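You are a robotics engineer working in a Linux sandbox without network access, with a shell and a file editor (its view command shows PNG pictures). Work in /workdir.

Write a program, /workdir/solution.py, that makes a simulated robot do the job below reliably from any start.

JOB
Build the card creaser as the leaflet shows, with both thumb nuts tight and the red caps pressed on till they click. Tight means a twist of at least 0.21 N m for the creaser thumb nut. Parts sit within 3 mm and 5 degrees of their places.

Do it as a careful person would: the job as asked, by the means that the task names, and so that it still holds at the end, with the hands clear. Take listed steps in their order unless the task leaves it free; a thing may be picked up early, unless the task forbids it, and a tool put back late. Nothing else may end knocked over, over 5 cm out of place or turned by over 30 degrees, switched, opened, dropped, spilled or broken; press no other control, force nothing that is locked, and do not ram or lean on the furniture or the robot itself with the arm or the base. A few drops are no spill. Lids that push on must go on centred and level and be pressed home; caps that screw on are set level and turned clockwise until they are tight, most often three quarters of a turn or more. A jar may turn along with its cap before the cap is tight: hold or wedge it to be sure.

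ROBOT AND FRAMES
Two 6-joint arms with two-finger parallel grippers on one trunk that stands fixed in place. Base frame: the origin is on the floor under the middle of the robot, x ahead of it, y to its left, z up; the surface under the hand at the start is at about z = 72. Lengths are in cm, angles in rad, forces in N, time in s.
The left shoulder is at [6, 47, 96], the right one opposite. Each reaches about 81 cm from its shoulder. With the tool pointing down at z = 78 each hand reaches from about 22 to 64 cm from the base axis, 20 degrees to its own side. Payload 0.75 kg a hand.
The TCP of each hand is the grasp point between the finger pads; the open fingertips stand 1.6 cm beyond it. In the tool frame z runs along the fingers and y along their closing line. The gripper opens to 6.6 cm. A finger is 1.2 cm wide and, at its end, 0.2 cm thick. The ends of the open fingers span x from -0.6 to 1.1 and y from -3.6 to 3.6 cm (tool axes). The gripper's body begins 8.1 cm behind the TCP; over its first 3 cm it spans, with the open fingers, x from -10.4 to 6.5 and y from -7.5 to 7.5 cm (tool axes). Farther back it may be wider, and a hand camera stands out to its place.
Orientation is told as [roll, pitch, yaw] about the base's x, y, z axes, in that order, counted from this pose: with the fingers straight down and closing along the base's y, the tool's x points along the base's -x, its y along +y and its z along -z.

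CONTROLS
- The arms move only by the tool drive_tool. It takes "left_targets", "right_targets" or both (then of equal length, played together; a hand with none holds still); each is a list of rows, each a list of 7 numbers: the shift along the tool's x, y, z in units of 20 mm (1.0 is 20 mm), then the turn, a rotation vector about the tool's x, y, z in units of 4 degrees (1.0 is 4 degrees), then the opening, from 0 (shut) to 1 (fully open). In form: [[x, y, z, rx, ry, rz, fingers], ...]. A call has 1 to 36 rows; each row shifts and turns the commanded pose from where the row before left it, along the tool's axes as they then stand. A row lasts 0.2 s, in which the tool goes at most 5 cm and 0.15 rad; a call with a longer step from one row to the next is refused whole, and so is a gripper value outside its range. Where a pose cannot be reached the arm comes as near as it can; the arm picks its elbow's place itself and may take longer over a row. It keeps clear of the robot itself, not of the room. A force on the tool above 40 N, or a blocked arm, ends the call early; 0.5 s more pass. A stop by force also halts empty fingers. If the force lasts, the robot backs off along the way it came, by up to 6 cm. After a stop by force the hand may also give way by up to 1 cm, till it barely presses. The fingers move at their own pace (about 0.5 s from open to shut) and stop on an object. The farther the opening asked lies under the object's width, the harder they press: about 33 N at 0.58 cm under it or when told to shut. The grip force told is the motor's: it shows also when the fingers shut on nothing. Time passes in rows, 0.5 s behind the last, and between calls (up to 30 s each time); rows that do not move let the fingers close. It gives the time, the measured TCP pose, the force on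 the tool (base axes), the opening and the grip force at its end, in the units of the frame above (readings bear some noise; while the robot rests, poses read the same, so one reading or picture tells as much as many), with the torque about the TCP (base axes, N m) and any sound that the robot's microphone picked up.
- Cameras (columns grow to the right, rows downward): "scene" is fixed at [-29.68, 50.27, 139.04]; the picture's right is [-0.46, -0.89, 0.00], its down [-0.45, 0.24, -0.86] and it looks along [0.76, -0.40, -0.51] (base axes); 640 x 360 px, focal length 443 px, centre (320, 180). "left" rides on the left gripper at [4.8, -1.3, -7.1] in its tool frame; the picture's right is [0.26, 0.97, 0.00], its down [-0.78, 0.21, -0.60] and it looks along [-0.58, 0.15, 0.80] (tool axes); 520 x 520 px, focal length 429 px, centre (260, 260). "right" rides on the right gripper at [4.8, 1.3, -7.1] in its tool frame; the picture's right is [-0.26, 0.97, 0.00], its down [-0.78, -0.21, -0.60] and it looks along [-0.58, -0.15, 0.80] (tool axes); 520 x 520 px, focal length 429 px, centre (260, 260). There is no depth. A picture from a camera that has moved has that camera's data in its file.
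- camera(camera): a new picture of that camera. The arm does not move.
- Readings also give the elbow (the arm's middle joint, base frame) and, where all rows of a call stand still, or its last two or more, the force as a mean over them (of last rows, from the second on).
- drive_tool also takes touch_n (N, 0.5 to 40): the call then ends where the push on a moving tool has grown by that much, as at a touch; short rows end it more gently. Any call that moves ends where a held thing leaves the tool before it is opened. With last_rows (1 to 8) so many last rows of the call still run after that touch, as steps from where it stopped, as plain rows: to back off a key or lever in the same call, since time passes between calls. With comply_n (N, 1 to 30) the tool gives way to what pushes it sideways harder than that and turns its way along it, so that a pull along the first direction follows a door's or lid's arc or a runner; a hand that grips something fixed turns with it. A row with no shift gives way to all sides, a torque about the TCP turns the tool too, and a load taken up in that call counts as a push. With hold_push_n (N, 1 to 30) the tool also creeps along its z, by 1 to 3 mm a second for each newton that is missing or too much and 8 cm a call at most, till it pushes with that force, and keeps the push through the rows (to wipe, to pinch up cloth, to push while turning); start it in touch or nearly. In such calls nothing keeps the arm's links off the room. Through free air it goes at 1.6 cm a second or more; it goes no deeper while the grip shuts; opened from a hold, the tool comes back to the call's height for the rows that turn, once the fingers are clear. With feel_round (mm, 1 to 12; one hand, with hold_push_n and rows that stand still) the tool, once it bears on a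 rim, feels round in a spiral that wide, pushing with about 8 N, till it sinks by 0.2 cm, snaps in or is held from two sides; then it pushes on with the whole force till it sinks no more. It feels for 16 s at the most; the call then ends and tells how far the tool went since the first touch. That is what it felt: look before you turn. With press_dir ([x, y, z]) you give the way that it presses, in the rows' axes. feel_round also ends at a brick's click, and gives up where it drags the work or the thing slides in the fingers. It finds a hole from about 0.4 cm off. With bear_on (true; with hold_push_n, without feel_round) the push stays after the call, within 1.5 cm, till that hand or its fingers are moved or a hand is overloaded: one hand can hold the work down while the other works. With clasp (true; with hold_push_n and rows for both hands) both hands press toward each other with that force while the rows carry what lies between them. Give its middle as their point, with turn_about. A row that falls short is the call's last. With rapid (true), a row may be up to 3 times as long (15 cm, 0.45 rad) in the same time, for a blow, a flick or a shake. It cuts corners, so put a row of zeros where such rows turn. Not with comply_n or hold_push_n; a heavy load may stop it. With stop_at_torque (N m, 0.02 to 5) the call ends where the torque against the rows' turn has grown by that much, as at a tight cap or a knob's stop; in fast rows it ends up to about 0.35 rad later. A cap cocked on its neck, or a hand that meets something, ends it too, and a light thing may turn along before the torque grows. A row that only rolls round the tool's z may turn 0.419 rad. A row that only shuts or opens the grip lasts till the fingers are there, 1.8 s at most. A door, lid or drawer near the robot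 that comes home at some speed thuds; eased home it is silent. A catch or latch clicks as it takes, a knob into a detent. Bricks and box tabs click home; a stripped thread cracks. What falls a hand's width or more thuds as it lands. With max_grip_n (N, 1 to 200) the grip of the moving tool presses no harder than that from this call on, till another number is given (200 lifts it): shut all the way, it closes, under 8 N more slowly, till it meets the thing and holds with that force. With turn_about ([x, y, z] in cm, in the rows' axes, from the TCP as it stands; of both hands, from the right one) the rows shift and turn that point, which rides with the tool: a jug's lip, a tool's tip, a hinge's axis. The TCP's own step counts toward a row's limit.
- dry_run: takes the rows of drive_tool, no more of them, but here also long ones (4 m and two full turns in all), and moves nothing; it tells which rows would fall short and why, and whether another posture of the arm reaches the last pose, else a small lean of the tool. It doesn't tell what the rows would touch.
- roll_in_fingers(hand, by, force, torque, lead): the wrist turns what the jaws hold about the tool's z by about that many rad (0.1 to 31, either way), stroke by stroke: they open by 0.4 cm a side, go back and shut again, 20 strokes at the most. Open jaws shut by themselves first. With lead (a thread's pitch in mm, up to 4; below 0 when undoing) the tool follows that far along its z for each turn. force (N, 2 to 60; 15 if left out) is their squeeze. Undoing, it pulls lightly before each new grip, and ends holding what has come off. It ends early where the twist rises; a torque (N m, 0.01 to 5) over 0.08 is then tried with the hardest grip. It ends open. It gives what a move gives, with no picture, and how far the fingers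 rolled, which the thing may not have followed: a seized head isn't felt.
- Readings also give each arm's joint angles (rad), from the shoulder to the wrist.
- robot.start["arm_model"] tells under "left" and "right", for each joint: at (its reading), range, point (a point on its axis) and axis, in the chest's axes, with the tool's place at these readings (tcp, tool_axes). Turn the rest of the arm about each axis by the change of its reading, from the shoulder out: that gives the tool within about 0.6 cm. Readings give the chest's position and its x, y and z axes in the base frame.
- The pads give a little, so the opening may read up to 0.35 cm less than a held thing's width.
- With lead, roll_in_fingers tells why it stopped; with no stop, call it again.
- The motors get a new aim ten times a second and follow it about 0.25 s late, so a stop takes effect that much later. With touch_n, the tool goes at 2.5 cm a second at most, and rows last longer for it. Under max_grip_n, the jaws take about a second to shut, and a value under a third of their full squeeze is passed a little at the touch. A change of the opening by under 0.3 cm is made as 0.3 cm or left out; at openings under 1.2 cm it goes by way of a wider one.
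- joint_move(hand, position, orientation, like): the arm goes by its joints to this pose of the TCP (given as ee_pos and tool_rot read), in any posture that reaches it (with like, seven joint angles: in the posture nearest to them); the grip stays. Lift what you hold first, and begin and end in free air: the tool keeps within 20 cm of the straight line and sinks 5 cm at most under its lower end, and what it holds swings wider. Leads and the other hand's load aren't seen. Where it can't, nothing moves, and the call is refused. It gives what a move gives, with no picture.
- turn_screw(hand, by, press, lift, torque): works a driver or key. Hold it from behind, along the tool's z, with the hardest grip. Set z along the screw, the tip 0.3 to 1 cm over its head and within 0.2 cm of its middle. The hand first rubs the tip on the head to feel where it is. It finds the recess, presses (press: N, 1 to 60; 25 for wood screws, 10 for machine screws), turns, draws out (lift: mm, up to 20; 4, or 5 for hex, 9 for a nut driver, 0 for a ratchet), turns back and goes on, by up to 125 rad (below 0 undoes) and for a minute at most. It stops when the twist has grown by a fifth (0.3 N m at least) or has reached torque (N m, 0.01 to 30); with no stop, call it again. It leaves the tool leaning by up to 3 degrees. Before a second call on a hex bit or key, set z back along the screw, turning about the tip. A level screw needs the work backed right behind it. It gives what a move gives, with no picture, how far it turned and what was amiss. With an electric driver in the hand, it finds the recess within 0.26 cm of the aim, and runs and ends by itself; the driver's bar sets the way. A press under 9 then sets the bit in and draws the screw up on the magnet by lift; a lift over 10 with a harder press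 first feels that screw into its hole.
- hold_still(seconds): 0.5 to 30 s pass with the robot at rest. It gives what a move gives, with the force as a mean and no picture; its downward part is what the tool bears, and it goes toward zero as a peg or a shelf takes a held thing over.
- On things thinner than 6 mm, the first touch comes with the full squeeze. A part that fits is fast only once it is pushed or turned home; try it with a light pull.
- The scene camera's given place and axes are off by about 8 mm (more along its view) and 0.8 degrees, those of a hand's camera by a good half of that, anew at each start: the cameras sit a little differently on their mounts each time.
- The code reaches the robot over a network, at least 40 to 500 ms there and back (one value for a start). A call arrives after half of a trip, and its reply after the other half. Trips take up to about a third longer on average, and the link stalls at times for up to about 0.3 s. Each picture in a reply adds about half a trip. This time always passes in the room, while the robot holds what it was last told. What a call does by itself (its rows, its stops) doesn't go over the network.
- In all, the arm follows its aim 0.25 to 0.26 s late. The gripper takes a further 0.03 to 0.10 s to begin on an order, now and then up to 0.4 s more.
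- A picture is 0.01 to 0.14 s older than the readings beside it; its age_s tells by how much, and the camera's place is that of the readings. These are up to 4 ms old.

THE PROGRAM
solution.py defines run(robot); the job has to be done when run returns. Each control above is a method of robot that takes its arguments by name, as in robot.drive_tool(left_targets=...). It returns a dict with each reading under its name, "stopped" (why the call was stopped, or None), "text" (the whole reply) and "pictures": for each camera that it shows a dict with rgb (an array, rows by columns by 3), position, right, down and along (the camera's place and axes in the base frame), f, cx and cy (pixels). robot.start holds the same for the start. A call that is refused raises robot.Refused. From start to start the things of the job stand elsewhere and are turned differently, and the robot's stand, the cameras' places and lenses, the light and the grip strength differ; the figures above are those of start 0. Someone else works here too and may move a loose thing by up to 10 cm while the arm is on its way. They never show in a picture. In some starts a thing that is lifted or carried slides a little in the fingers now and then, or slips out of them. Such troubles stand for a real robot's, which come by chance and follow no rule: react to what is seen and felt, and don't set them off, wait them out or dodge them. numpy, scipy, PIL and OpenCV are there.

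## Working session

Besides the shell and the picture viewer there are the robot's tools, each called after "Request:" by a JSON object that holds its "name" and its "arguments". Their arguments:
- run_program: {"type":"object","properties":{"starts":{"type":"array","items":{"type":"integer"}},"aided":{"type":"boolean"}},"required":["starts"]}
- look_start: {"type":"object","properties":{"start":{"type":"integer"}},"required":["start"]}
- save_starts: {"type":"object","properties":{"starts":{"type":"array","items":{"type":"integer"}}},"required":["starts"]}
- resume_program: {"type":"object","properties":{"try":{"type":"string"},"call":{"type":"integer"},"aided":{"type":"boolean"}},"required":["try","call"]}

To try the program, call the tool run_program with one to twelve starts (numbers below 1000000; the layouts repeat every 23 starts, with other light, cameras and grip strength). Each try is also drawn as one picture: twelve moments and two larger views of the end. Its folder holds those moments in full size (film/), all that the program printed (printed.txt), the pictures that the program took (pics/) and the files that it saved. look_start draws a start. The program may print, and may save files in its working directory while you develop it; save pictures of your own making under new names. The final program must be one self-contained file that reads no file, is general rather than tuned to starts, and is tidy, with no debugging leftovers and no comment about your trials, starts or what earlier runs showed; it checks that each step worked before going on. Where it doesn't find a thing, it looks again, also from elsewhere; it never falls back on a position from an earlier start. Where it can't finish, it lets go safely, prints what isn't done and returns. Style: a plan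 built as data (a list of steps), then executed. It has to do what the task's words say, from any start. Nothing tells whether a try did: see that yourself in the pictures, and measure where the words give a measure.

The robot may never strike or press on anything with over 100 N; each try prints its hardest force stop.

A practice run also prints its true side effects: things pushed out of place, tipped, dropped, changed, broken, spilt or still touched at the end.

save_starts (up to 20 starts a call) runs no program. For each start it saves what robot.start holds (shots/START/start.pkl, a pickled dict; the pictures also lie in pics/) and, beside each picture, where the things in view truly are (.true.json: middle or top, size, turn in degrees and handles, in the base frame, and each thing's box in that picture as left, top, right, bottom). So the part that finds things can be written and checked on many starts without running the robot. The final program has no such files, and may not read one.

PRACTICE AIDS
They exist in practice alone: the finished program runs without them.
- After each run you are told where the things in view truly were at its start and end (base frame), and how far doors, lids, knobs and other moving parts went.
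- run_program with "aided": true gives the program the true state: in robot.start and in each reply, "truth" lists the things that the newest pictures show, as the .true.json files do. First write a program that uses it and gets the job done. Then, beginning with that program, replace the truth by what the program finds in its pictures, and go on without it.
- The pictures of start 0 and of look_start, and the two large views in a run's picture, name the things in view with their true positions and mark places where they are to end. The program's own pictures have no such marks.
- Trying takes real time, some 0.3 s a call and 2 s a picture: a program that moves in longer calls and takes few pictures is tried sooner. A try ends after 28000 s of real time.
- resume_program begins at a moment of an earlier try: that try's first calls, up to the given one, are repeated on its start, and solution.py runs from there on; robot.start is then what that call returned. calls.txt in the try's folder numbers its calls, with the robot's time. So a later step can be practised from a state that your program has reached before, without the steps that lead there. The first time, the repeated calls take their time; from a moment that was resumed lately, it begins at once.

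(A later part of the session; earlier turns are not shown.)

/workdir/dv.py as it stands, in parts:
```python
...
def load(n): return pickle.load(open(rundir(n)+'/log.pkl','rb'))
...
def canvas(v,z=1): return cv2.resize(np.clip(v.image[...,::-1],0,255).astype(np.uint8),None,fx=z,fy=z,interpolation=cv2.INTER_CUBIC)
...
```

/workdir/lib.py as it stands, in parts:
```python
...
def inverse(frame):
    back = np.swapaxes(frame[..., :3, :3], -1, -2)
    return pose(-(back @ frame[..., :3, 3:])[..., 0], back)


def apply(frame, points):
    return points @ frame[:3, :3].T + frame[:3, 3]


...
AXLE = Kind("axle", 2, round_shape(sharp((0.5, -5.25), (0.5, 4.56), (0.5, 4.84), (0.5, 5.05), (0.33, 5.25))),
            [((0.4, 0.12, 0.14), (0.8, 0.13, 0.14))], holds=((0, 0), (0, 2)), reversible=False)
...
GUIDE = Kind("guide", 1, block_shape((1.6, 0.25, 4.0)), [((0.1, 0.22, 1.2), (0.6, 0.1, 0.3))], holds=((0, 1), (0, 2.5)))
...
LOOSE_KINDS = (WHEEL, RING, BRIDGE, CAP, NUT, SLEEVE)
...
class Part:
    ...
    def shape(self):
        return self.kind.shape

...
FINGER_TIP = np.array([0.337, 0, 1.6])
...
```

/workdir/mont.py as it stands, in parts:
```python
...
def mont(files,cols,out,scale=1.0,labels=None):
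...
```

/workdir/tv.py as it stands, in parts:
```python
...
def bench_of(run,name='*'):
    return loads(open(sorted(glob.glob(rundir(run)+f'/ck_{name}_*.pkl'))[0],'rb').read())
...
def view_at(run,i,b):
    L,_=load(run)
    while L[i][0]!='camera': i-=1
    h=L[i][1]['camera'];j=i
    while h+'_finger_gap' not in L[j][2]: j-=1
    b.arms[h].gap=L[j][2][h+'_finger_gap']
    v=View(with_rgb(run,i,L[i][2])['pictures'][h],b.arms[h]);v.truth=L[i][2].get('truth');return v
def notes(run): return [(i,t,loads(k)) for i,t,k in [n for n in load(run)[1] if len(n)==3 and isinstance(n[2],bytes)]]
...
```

View /workdir/v/a.png

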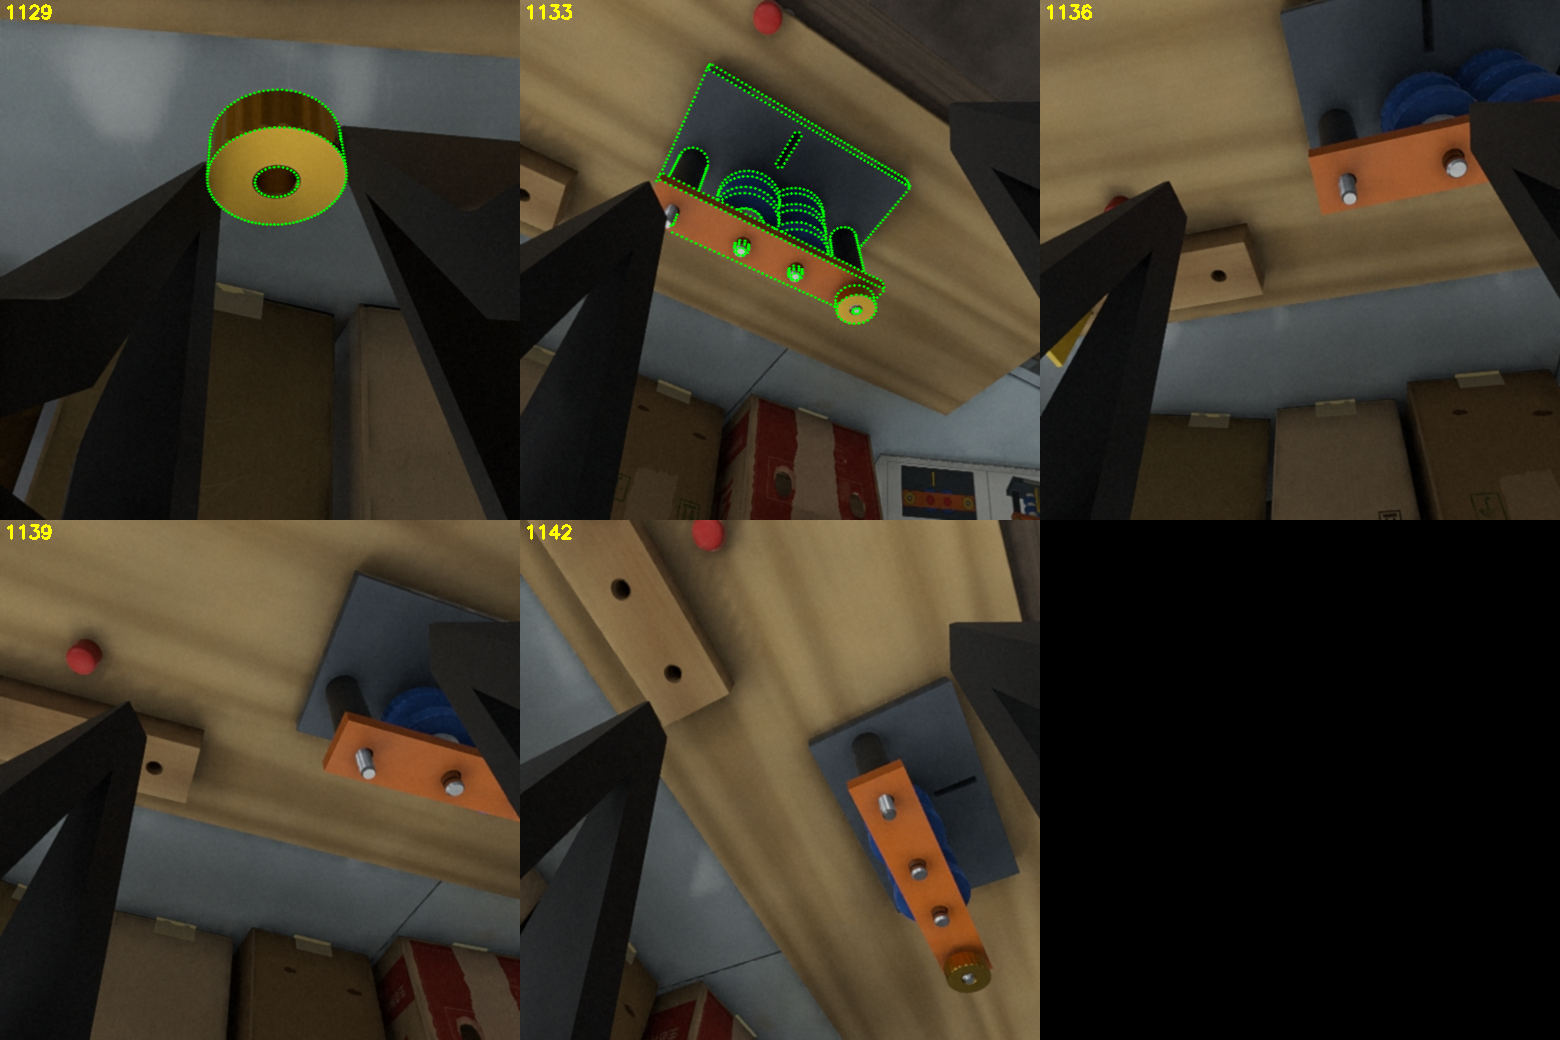

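```bash
cd /workdir; export OMP_NUM_THREADS=1; python3 - <<'E'
from t52 import *
run='043_start100'
L,_=load(run);b=bench_of(run,'16')
ims=[];lab=[]
for i in range(1143,1302):
    if L[i][0]=='camera':
        v=view_at(run,i,b);ims.append(cv2.resize(canvas(v),(190,190),interpolation=cv2.INTER_AREA));lab.append(str(i))
print(len(ims))
mont(ims,9,'v/a.png',1,lab)
E
cat src/c_parts.py src/i_plan.py
```

```text
48


# ---------------------------------------------------------------- the things of the job

AXLE_Y, POST_Y, POST_TOP = 2.2, 7.5, 9.85
SLOT = np.array([-4.78, -1.205])


def outline(low, high):
    corners = [(low[0], low[1], 0), (low[0], high[1], 0), (high[0], high[1], 0), (high[0], low[1], 0)]
    return list(zip(corners, corners[1:] + corners[:1]))


BASE = Shape(blocks=[((-7.18, -9.48, -1.55), (3.96, 9.48, 0))],
             turned=[(0, y, [(0.39, 0, False), (0.39, POST_TOP - 0.2, False), (0.295, POST_TOP, True)])
                     for y in (POST_Y, -POST_Y)],
             holes=[(0, y, 0, 0.58) for y in (AXLE_Y, -AXLE_Y)],
             lines=outline(SLOT - (1.715, 0.296), SLOT + (1.715, 0.296)))
BOARD = Shape(blocks=[((-13.2, -38.0, TABLE_Z - PLATE_Z), (16.8, 38.0, BOARD_Z - PLATE_Z))])


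@dataclass(eq=False)
class Kind:
    """A sort of part.

    tones: its colours, each as a middle and a spread in the logs of brightness, red/green and green/blue,
    all counted from the colour of the base
    holds: the points (x, z) at which it may be gripped, the best first; the fingers close along its y
    depth: how far the fingertips may go past a hold
    rights_itself: the lean from which it settles upright when it is let go
    """
    name: str
    count: int
    shape: Shape
    tones: list
    holds: tuple = ((0, 0), (0, 0.3))
    depth: float = 1.0
    rights_itself: float = 0.0
    reversible: bool = True

    @property
    def width(self):
        return 2 * self.shape.half[1]

    @property
    def height(self):
        return 2 * self.shape.half[2]

    @property
    def spins(self):
        """The turns about its axis that leave it looking the same."""
        return np.radians(np.arange(0, 360, 15 if self.shape.turned else 180))


def sharp(*profile):
    return [(r, z, True) for r, z in profile]


AXLE = Kind("axle", 2, round_shape(sharp((0.5, -5.25), (0.5, 4.56), (0.5, 4.84), (0.5, 5.05), (0.33, 5.25))),
            [((0.4, 0.12, 0.14), (0.8, 0.13, 0.14))], holds=((0, 0), (0, 2)), reversible=False)
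WHEEL = Kind("wheel", 5, round_shape(sharp((1.32, -0.7), (1.32, -0.49), (2.57, -0.49), (2.57, 0.49), (1.32, 0.49),
                                           (1.32, 0.7)), 0.52),
             [((-0.1, -0.42, -0.45), (0.6, 0.17, 0.15))], rights_itself=0.55)
RING = Kind("ring", 5, round_shape(sharp((1.4, -0.66), (1.4, 0.66)), 0.52),
            [((0.72, 0.1, 0.12), (0.35, 0.06, 0.06))], rights_itself=0.7)
SLEEVE = Kind("sleeve", 2, round_shape(sharp((1.19, -3.52), (1.19, 3.52)), 0.43),
              [((-0.8, 0.05, 0.04), (0.45, 0.06, 0.07)), ((-1.15, 0.22, 0.26), (0.3, 0.09, 0.1))], holds=((0, 1.2), (0, 2.4)))
BRIDGE = Kind("bridge", 1, block_shape((9.2, 1.7, 0.49), [(-POST_Y, 0.42), (-AXLE_Y, 0.52), (AXLE_Y, 0.52), (POST_Y, 0.42)]),
              [((-0.05, 0.7, 0.78), (0.5, 0.13, 0.25))], holds=tuple((x, 0.25) for x in (0, 2, -2, 4, -4, 6, -6, 8, -8)), depth=0.5)
CAP = Kind("cap", 2, round_shape([(r, z, False) for r, z in ((0.92, -0.9), (0.98, -0.84), (0.98, 0.63), (0.86, 0.78), (0.64, 0.9))],
                                 0.53, (0,)),
           [((-0.2, 1.25, 0.12), (0.5, 0.3, 0.16))], rights_itself=0.36, reversible=False)
NUT = Kind("nut", 2, round_shape(sharp((0.8, -0.8), (0.8, -0.3), (1.46, -0.3), (1.46, 0.8)), 0.46),
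           [((-0.2, 0.36, 1.1), (0.7, 0.13, 0.3))], holds=((0, 0.2), (0, 0.45)), rights_itself=0.36, reversible=False)
GUIDE = Kind("guide", 1, block_shape((1.6, 0.25, 4.0)), [((0.1, 0.22, 1.2), (0.6, 0.1, 0.3))], holds=((0, 1), (0, 2.5)))
PEG = Kind("axle tip", 2, round_shape([(0.5, -1.0, False), *sharp((0.5, 0.31), (0.5, 0.59), (0.5, 0.8), (0.33, 1.0))]), [],
           holds=((0, 0),), reversible=False)
LOOSE_KINDS = (WHEEL, RING, BRIDGE, CAP, NUT, SLEEVE)

RACK_TOP = 76.0
GUIDE_IN_RACK, AXLES_IN_RACK = np.array([0, -6.5, 1.8]), np.array([(0, 6.0, 3.05), (0, 0, 3.05)])
RACK = Shape(blocks=[((-2.77, -9.9, BOARD_Z - RACK_TOP), (2.77, 8.95, 0))])
FULL_RACK = Shape(blocks=RACK.blocks + [(GUIDE_IN_RACK - GUIDE.shape.half, GUIDE_IN_RACK + GUIDE.shape.half)],
                  turned=[(x, y, [(0.5, 0, False), (0.5, z + 5.05, True)]) for x, y, z in AXLES_IN_RACK])


# ---------------------------------------------------------------- planning grips

FINGER_TIP = np.array([0.337, 0, 1.6])
TILTS = np.radians(np.arange(-140, 141, 10))
DEPTHS = np.array([1.0, 0.7, 0.5, 0.35, 0.2, 0.1])
HOVER, OVER_SEAT, SHOVE_RUN_UP, STROKE_STEP = 4.5, 3.0, 1.6, np.radians(2.5)
FLIP = pose(rotation=about(0, np.pi))


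@dataclass
class Seat:
    """A place that a part is brought to from above.

    entry: how much higher than at the end it is when it meets its hole, axle or post
    fall: from how high it may be let go
    tip: how far it leans then
    work_left: the cost of the further moves that it needs from there
    """
    pose: np.ndarray
    entry: float = 0.0
    fall: float = 0.0
    tip: float = 0.0
    work_left: float = 0.0


def open_gap(kind, play=1.8):
    return round(min(kind.width + play, OPEN_GAP), 1)


def backed(tools, by):
    """Tool poses drawn back along their fingers."""
    return shifted(tools, -np.asarray(by)[..., None] * tools[..., :3, 2])


@functools.cache
def grips(kind):
    """Tool poses in a part's frame, with the fingertips just at a hold, and what speaks against each."""
    poses = np.array([pose((x, 0, z), facing(0, tilt)) @ pose(-FINGER_TIP) for x, z in kind.holds for tilt in TILTS])
    costs = np.add.outer([0] + [max(0.3, 0.15 * abs(x)) for x, _ in kind.holds[1:]], 0.3 * (TILTS < -0.1)).ravel()
    balls = gripper_balls(open_gap(kind))
    body = balls[balls[:, 2] < -7]
    room = np.array([(kind.shape.distance(apply(backed(grip, -1), body[:, :3])) - body[:, 3]).min() for grip in poses])
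    return poses[room > 0.3], costs[room > 0.3]


def posture_cost(links, *stations):
    """How awkward it is for an arm to pass through these poses; the first is the one that it works at."""
    lean, roll = np.arccos(np.clip(-stations[0][..., 2, 2], -1, 1)), np.abs(stations[0][..., 2, 1])
    strain = np.max([links.strain(links.joints(tools)) for tools in stations], 0)
    return np.where((lean < 1.15) & (roll < 0.65), strain + lean ** 2 + 3 * roll ** 2, np.inf)


def room_cost(room):
    return np.where(room > 0.12, 3 * np.maximum(0.8 - room, 0) ** 2, np.inf)


@dataclass
class Pick:
    """A way to take a part: the tool's pose, the side and the opening to come with, and which of the kind's grips results.

    frame is the part's pose, spun or flipped to suit that grip.
    """
    cost: float
    tool: np.ndarray
    frame: np.ndarray
    back: np.ndarray
    gap: float
    grip: int


def squared_up(in_hand):
    """A part's pose in the tool frame once the closing fingers have turned its sides flat against their pads."""
    return pose(FINGER_TIP, turn_onto(in_hand[:3, 1], Y)) @ pose(-FINGER_TIP) @ in_hand


def picks_at(links, kind, place, things, play, skew):
    """The best pick for each grip, with so much play between the open fingers and the hand turned by skew."""
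    poses, costs = grips(kind)
    holds = (poses @ pose(FINGER_TIP))[:, :3, 3]
    poses = pose(holds, turn(skew)) @ pose(-holds) @ poses
    frames = np.concatenate([spun(place @ side, kind.spins) for side in (pose(), FLIP)[:1 + kind.reversible]])
    tools = frames @ poses[:, None]
    cost = posture_cost(links, backed(tools, -0.5), shifted(tools, 4 * Z)) + costs[:, None]
    gap = open_gap(kind, play + 3 * norm(skew))
    balls, left = gripper_balls(gap), np.isfinite(cost)
    for depth in DEPTHS[DEPTHS <= kind.depth]:
        pads = [(backed(poses, -depth) @ pose(FINGER_TIP + (0, side * (kind.width / 2 - 0.25), -0.1)))[:, :3, 3] for side in (1, -1)]
        fits = left & (np.max([kind.shape.distance(pad) for pad in pads], 0) < -0.04)[:, None]
        fits[fits] = clearance(backed(tools[fits], -depth), balls[balls[:, 2] > 0], things, 1) > 0.12
        tools[fits], left = backed(tools[fits], -depth), left & ~fits
        cost[fits] += 3 * max(0.5 - depth, 0) ** 2
    cost[left] = np.inf
    left = np.isfinite(cost)
    cost[left] += room_cost(clearance(tools[left], balls[balls[:, 2] <= 0], things, 1))
    ways = np.array([-tools[..., :3, 2], np.broadcast_to(Z, cost.shape + (3,))])
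    cost = np.array([cost, cost + 0.6]) + 0.5 * (1.8 - play) + 4 * norm(skew)
    for by in (HOVER / 2, HOVER):
        left = np.isfinite(cost)
        cost[left] += room_cost(clearance(shifted(np.array([tools, tools])[left], by * ways[left]), balls, things, 1))
    best = [(way, grip, k) for grip in range(len(poses)) for way, k in [divmod(cost[:, grip].argmin(), len(frames))]]
    return [Pick(cost[way, grip, k], tools[grip, k], frames[k], ways[way, grip, k], gap, grip) for way, grip, k in best
            if np.isfinite(cost[way, grip, k])]


def pick_options(links, kind, place, things, thorough=True):
    """The ways to take a part from a place; narrow openings and skewed grips come in only where no easy way is."""
    skews = [way * by * X for way in (1, -1) for by in (0.2, 0.4)]
    if kind is BRIDGE:
        skews = [(roll, 0, way * by) for way in (1, -1) for by in (0.2, 0.4, 0.6) for roll in (0, 0.12, -0.12)]
    picks = []
    for tier in [[(1.8, 0 * X)], [(0.9, 0 * X)], [(0.9, skew) for skew in skews]][:3 if thorough else 1]:
        if min([pick.cost for pick in picks], default=np.inf) > 1.8:
            picks += [pick for play, skew in tier for pick in picks_at(links, kind, place, things, play, np.array(skew))]
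    return picks


def seat_options(links, kind, seat, poses, things):
    """For each grip, the cost of the best way to bring a part to a seat, that tool pose, and how far over it to let go."""
    tipped = about(1, seat.tip)
    tipped = pose((np.abs(tipped[2]) @ kind.shape.half - kind.height / 2) * Z, tipped)
    tools = spun(seat.pose, kind.spins) @ tipped @ poses[:, None]
    cost = posture_cost(links, tools, shifted(tools, (seat.entry + OVER_SEAT) * Z))
    lean, off_centre = np.arccos(np.clip(-tools[..., 2, 2], -1, 1)), np.abs((poses @ pose(FINGER_TIP))[:, :1, 3])
    cost += bool(seat.entry) * (6 * np.maximum(lean - 0.55, 0) + 3 * np.maximum(off_centre - 4.5, 0))
    balls, drop = gripper_balls(open_gap(kind, 0.8)), np.zeros(cost.shape)
    heights = np.r_[np.linspace(seat.entry + 2, 1, int(seat.entry) + 2), 0.5, 0]
    going = np.isfinite(cost)
    for height, above in zip(heights, np.r_[np.inf, heights]):
        room = np.full(cost.shape, np.inf)
        room[going] = clearance(shifted(tools[going], height * Z), balls, things, 1)
        stopped = room < 0.12
        drop[stopped], going = above, going & ~stopped
        cost[going] += room_cost(room[going]) / len(heights) * 3
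    cost = np.where(drop <= seat.fall, cost + 0.5 * drop + abs(seat.tip), np.inf)
    best = np.arange(len(poses)), cost.argmin(1)
    return cost[best], tools[best], drop[best]


def widest_stroke(links, hub, gap, things):
    """The cost and the tool poses of the best clockwise sweep of the fingertips round an upright axis through the hub.

    A leaning hand moves all of the arm as it goes round, so its sweeps are kept to a quarter turn.
    """
    strokes, headings = [(np.inf, None)], np.arange(2 * np.pi, -2 * np.pi, -STROKE_STEP)
    for lean in np.radians([0, 12, 20, 28, 36, 44]):
        tools = pose(hub + 0.5 * np.sin(lean) * Z, facing(headings, lean)) @ pose((-0.15, 0, -FINGER_TIP[2]))
        joints = links.joints(tools)
        strain = links.strain(joints)
        good = np.isfinite(strain) & np.isfinite(links.strain(links.joints(backed(tools, 3)))) & (np.abs(joints[:, 5]) < 2.6)
        good[good] = clearance(tools[good], gripper_balls(gap), things, 1) > 0.1
        for run in np.split(np.arange(len(good)), np.flatnonzero(~good)):
            if len(run) > 17 and run[0] > 0 and run[-1] < len(good) - 1:
                count = min(len(run) - 1, 37 if lean else 127)
                first = run[1] + np.convolve(strain[run[1:]], np.ones(count), "valid").argmin()
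                strokes.append((3 * lean + 40 / count, tools[first:first + count]))
    return min(strokes, key=lambda stroke: stroke[0])


@dataclass
class Shove:
    """A level push on a part with the shut fingertips: where it starts, its way, and the pose that the part is likely to end in.

    hooked tells that the fingertips pull by a hole in the part's top; else they start beside the part.
    """
    start: np.ndarray
    way: np.ndarray
    place: np.ndarray
    hooked: bool = False


def slid(part, point, way):
    """The pose of a part that lies flat after one of its points has been led along a way."""
    place, spread = part.pose, np.mean(((apply(part.pose, part.shape.corners) - part.centre)[:, :2] ** 2).sum(1)) / 3
    for share in np.arange(0, 1, 0.1):
        lever = np.cross(Z, point + share * way - place[:3, 3])
        shift = np.linalg.solve(np.eye(3) + np.outer(lever, lever) / spread, 0.1 * way)
        place = nudged(place, np.r_[shift, 0, 0, lever @ shift / spread])
    return place


def shoves(part, ground):
    """The pushes that may be tried on a part.

    One with a hole may also be pulled to where it lies flat, though not up a step. A bridge on its edge is laid over.
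    """
    corners = apply(part.pose, part.shape.corners) - part.centre
    if part.kind is BRIDGE and abs(part.axis[2]) < 0.4:
        for way in np.outer((1, -1), unit(part.axis * (1, 1, 0))):
            place = nudged(part.pose, np.r_[2.2 * way - 1.2 * Z, np.pi / 2 * np.cross(Z, way)])
            yield Shove(part.centre + 0.9 * Z - (SHOVE_RUN_UP + 0.5) * way, (SHOVE_RUN_UP + 2.5) * way, place)
        return
    for heading in heading_of(part.pose) + np.radians(np.arange(0, 360, 90 if part.shape.blocks else 45)):
        way, across = turn(heading * Z).T[:2]
        depth, width = (-corners @ way).max(), (corners @ across).max()
        for offset, length in itertools.product(np.array([0, 0.35, -0.35, 0.7, -0.7] if width > 3 else [0]) * width, (3.5, 7)):
            point = part.centre + offset * across - depth * way
            start = point - SHOVE_RUN_UP * way
            start[2] = floor_under(ground, start + np.outer(np.arange(length + SHOVE_RUN_UP), way)).max() + 0.25
            yield Shove(start, (length + SHOVE_RUN_UP - 0.4) * way, slid(part, point, length * way))
    hookable = part.kind is BRIDGE or part.kind in (WHEEL, RING) and abs(part.axis[2]) > 0.98
    mouths = [np.array(hole[:3]) for hole in part.shape.holes if hookable and hole[2] * part.axis[2] > 0]
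    for mouth, way, length in itertools.product(mouths, circle(0, 1, 0.5)[0], (3, 5.5)):
        start = apply(part.pose, mouth)
        place = slid(part, start, length * way)
        around = face_points(-part.shape.half - 0.6, part.shape.half + 0.6, 2)
        floors = floor_under(ground, apply(place, around))
        if np.ptp(floors) < 0.1 and floors.max() < part.centre[2] + corners[:, 2].min() + 0.4:
            yield Shove(start, length * way + (floors.max() + part.kind.height - start[2]) * Z,
                        levelled(place, floors.max() + part.kind.height / 2), True)


def best_shove_pose(links, shove, part, things):
    """The cost and the tool's pose for the start of a shove."""
    reach, way = shove.start - links.shoulder, shove.way
    headings, leans = (a.ravel() for a in np.meshgrid(np.arctan2(reach[1], reach[0]) + np.radians(np.arange(-60, 61, 15)),
                                                      np.radians(np.arange(20 * shove.hooked, 51, 10))))
    if shove.hooked:
        tools = pose(shove.start, facing(headings, leans)) @ pose(-FINGER_TIP - 0.42 * X)
    else:
        tools = pose(shove.start + 0.5 * np.sin(leans)[:, None] * Z, facing(headings, leans)) @ pose(-FINGER_TIP)
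    cost = posture_cost(links, tools, shifted(tools, way), shifted(tools, HOVER * Z), shifted(tools, way + HOVER * Z))
    cost[(tools[:, :3, 2] @ unit(way) < -0.3) & (not shove.hooked)] = np.inf
    for shift, obstacles in ((0, things + [part] * (not shove.hooked)), (way / 2, things), (way, things)):
        left = np.isfinite(cost)
        cost[left] += room_cost(clearance(shifted(tools[left], shift + 0.3 * shove.hooked * Z), gripper_balls(0), obstacles, 1)) / 3
    return cost.min(), tools[cost.argmin()]


def resting_places(kind, board, arms, things):
    """Roomy places on the board that suit one arm or both, for each way in which a part can be put down."""
    yaws = about(2, np.radians(np.arange(0, 360, 45)))
    upright, lying = np.eye(3)[None], yaws @ about(1, np.pi / 2)
    rotations = {WHEEL: upright, RING: upright, SLEEVE: [*upright, *lying[:4]], BRIDGE: yaws[:4], AXLE: lying,
                 GUIDE: [*yaws[:4], *lying[:4]]}.get(kind, [*upright, FLIP[:3, :3], *lying])
    (low, high), = BOARD.blocks
    grid = apply(board.pose, np.array(list(itertools.product(np.arange(low[0], high[0]), np.arange(low[1], high[1]), high[2:]))))
    reaches = np.array([np.linalg.norm((grid - arm.links.shoulder)[:, :2], axis=1) for arm in arms])
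    strains = np.maximum(np.abs(np.vstack([reaches, reaches.max(0)]) - 44) - 6, 0) / 6
    seats = []
    for rotation in rotations:
        points = part_balls(kind, pose(rotation=rotation))[:, :3]
        lift, points = -points[:, 2].min() * Z, grid[:, None] + points[::len(points) // 40 + 1] * (1, 1, 0) + 0.7 * Z
        room = np.min([thing.shape.distance(apply(inverse(thing.pose), points)) for thing in things if thing is not board], 0).min(1)
        room = np.where(BOARD.distance(apply(inverse(board.pose), points)).max(1) < 0.71, room, 0)
        inset = np.minimum(*np.abs(apply(inverse(board.pose), grid)[:, :2] - np.array([low, high])[:, None, :2])).min(1)
        cost = np.where(room > 1.2, 0.1 * np.maximum(6.5 - room, 0) ** 2 + 0.1 * np.maximum(6 - inset, 0) ** 2, np.inf) + strains ** 2
        tips = {0, kind.rights_itself, -kind.rights_itself} if rotation[2, 2] > 0.9 else {0}
        seats += [Seat(pose(grid[k] + lift, rotation), fall=0.5 * (kind is not GUIDE), tip=tip)
                  for k in set(cost.argmin(1)) if np.isfinite(cost[0, k]) for tip in tips]
    return seats
```

View /workdir/v/a.png

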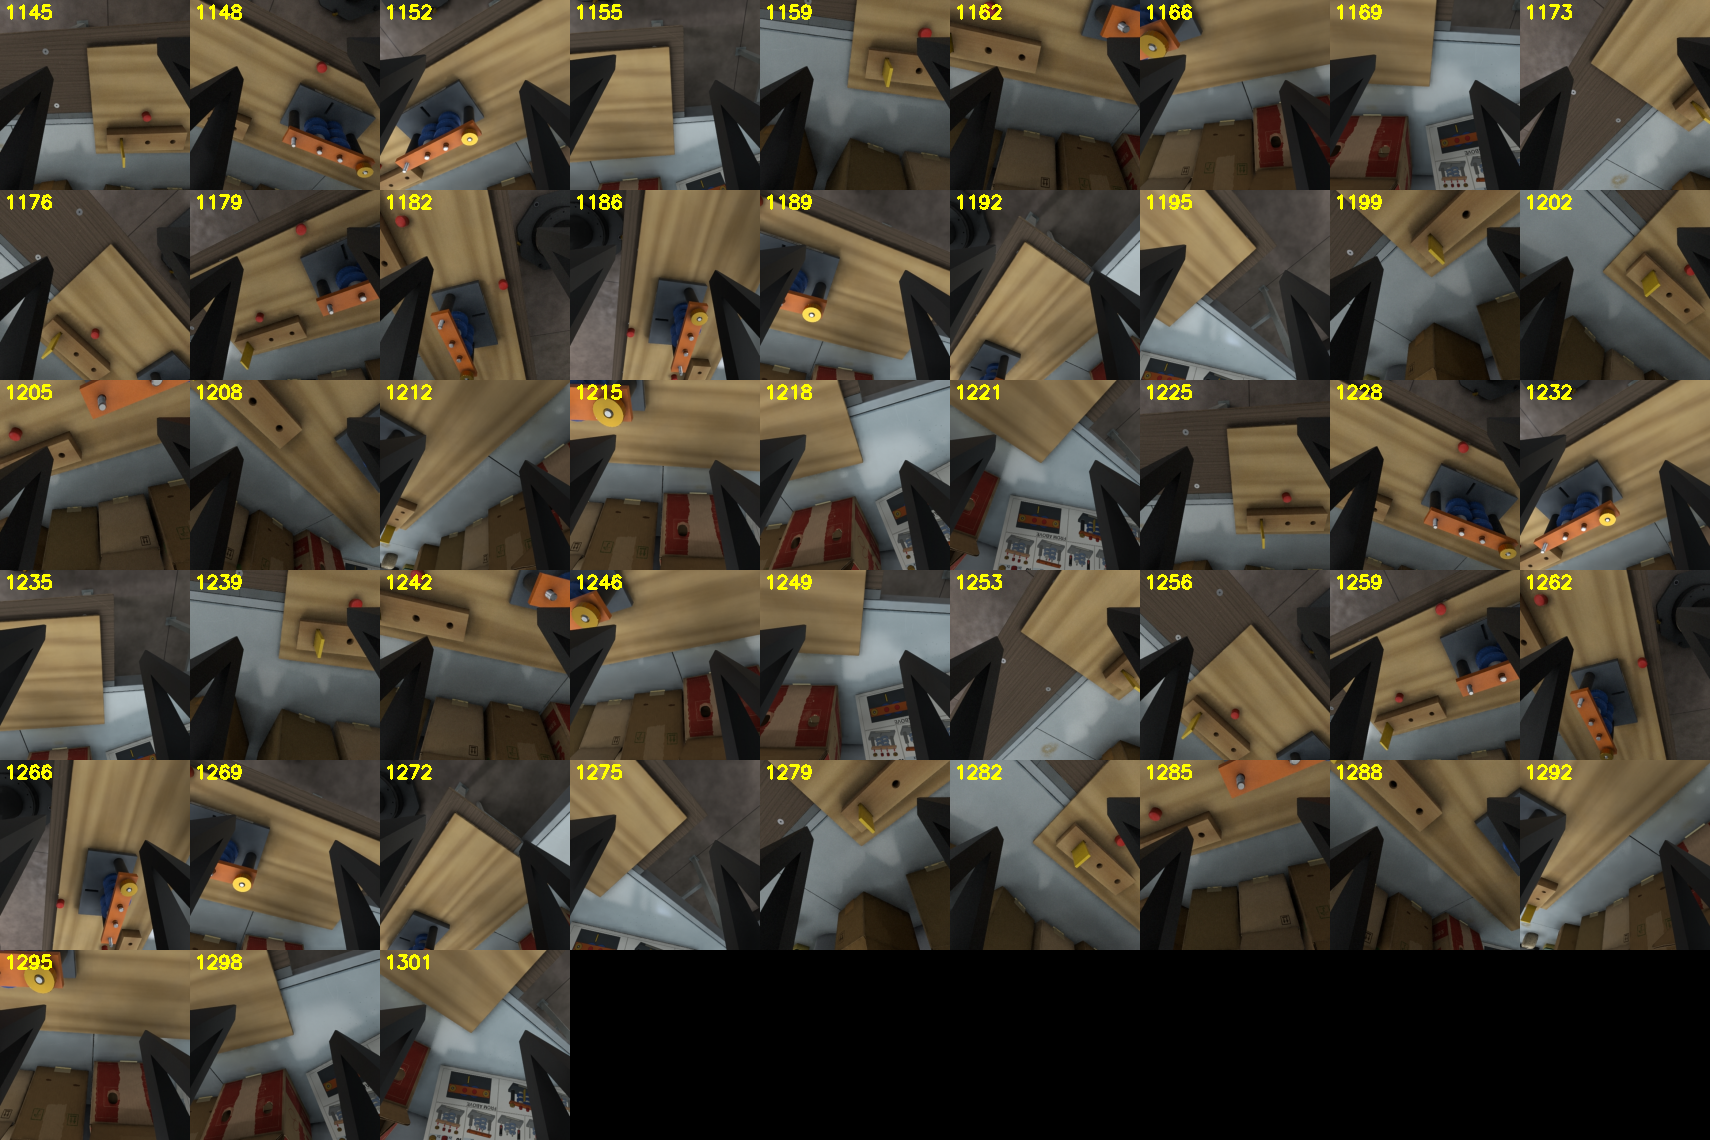

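```bash
cd /workdir; export OMP_NUM_THREADS=1; cat > t80.py <<'E'
"""how deep the fingertips sit on each held part"""
from t52 import *
import glob,os
rows=[]
for d in sorted(glob.glob('runs/043_start*'))+sorted(glob.glob('runs/041_start*')):
    run=os.path.basename(d)
    try: N=notes(run);L,_=load(run)
    except Exception as e: print(run,e);continue
    kinds={tuple(k.shape.half):k for k in (AXLE,GUIDE,*LOOSE_KINDS)}
    n=0
    for i,t,k in N:
        if t=='gripped':
            n=0;g0=[L[i][2][h+'_finger_gap'] for h in('left','right') if h+'_targets' in L[i][1]][0]
        if t=='held':
            kind=kinds.get(tuple(k['shape'].half))
            if kind is None: continue
            j=i
            while L[j][0]!='camera': j-=1
            h=L[j][1]['camera'];c=j
            while h+'_finger_gap' not in L[j][2]: j-=1
            rows.append((run,i,kind.name,n,g0,L[j][2][h+'_finger_gap'],k['pose'],k['start'],c,h));n+=1
pickle.dump(rows,open('/tmp/held.pkl','wb'))
B={}
out=[]
for run,i,name,n,g0,g,P,S,c,h in rows:
    if name not in sys.argv[1].split(','): continue
    if run not in B: B={run:bench_of(run,'stock')}
    v=view_at(run,c,B[run]);kind=[k for k in (AXLE,GUIDE,*LOOSE_KINDS) if k.name==name][0]
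    tip=apply(inverse(P)@v.tool,FINGER_TIP);tip0=apply(inverse(S)@v.tool,FINGER_TIP);z=(inverse(P)@v.tool)[:3,2]
    out.append((run,i,name,n,g0,g,tip,tip0,z))
    if n==0: print(run[:3],run[9:],i,name,'gap %.2f %.2f'%(g0,g),'plan',tip0[[0,2]].round(2) if 0 else round(tip0[2],2),'seen',tip.round(2),'dir',z.round(2))
E
python3 t80.py nut
```

```text
Traceback (most recent call last):
  File "/workdir/t80.py", line 21, in <module>
    rows.append((run,i,kind.name,n,g0,L[j][2][h+'_finger_gap'],k['pose'],k['start'],c,h));n+=1
                                   ^^
NameError: name 'g0' is not defined
```

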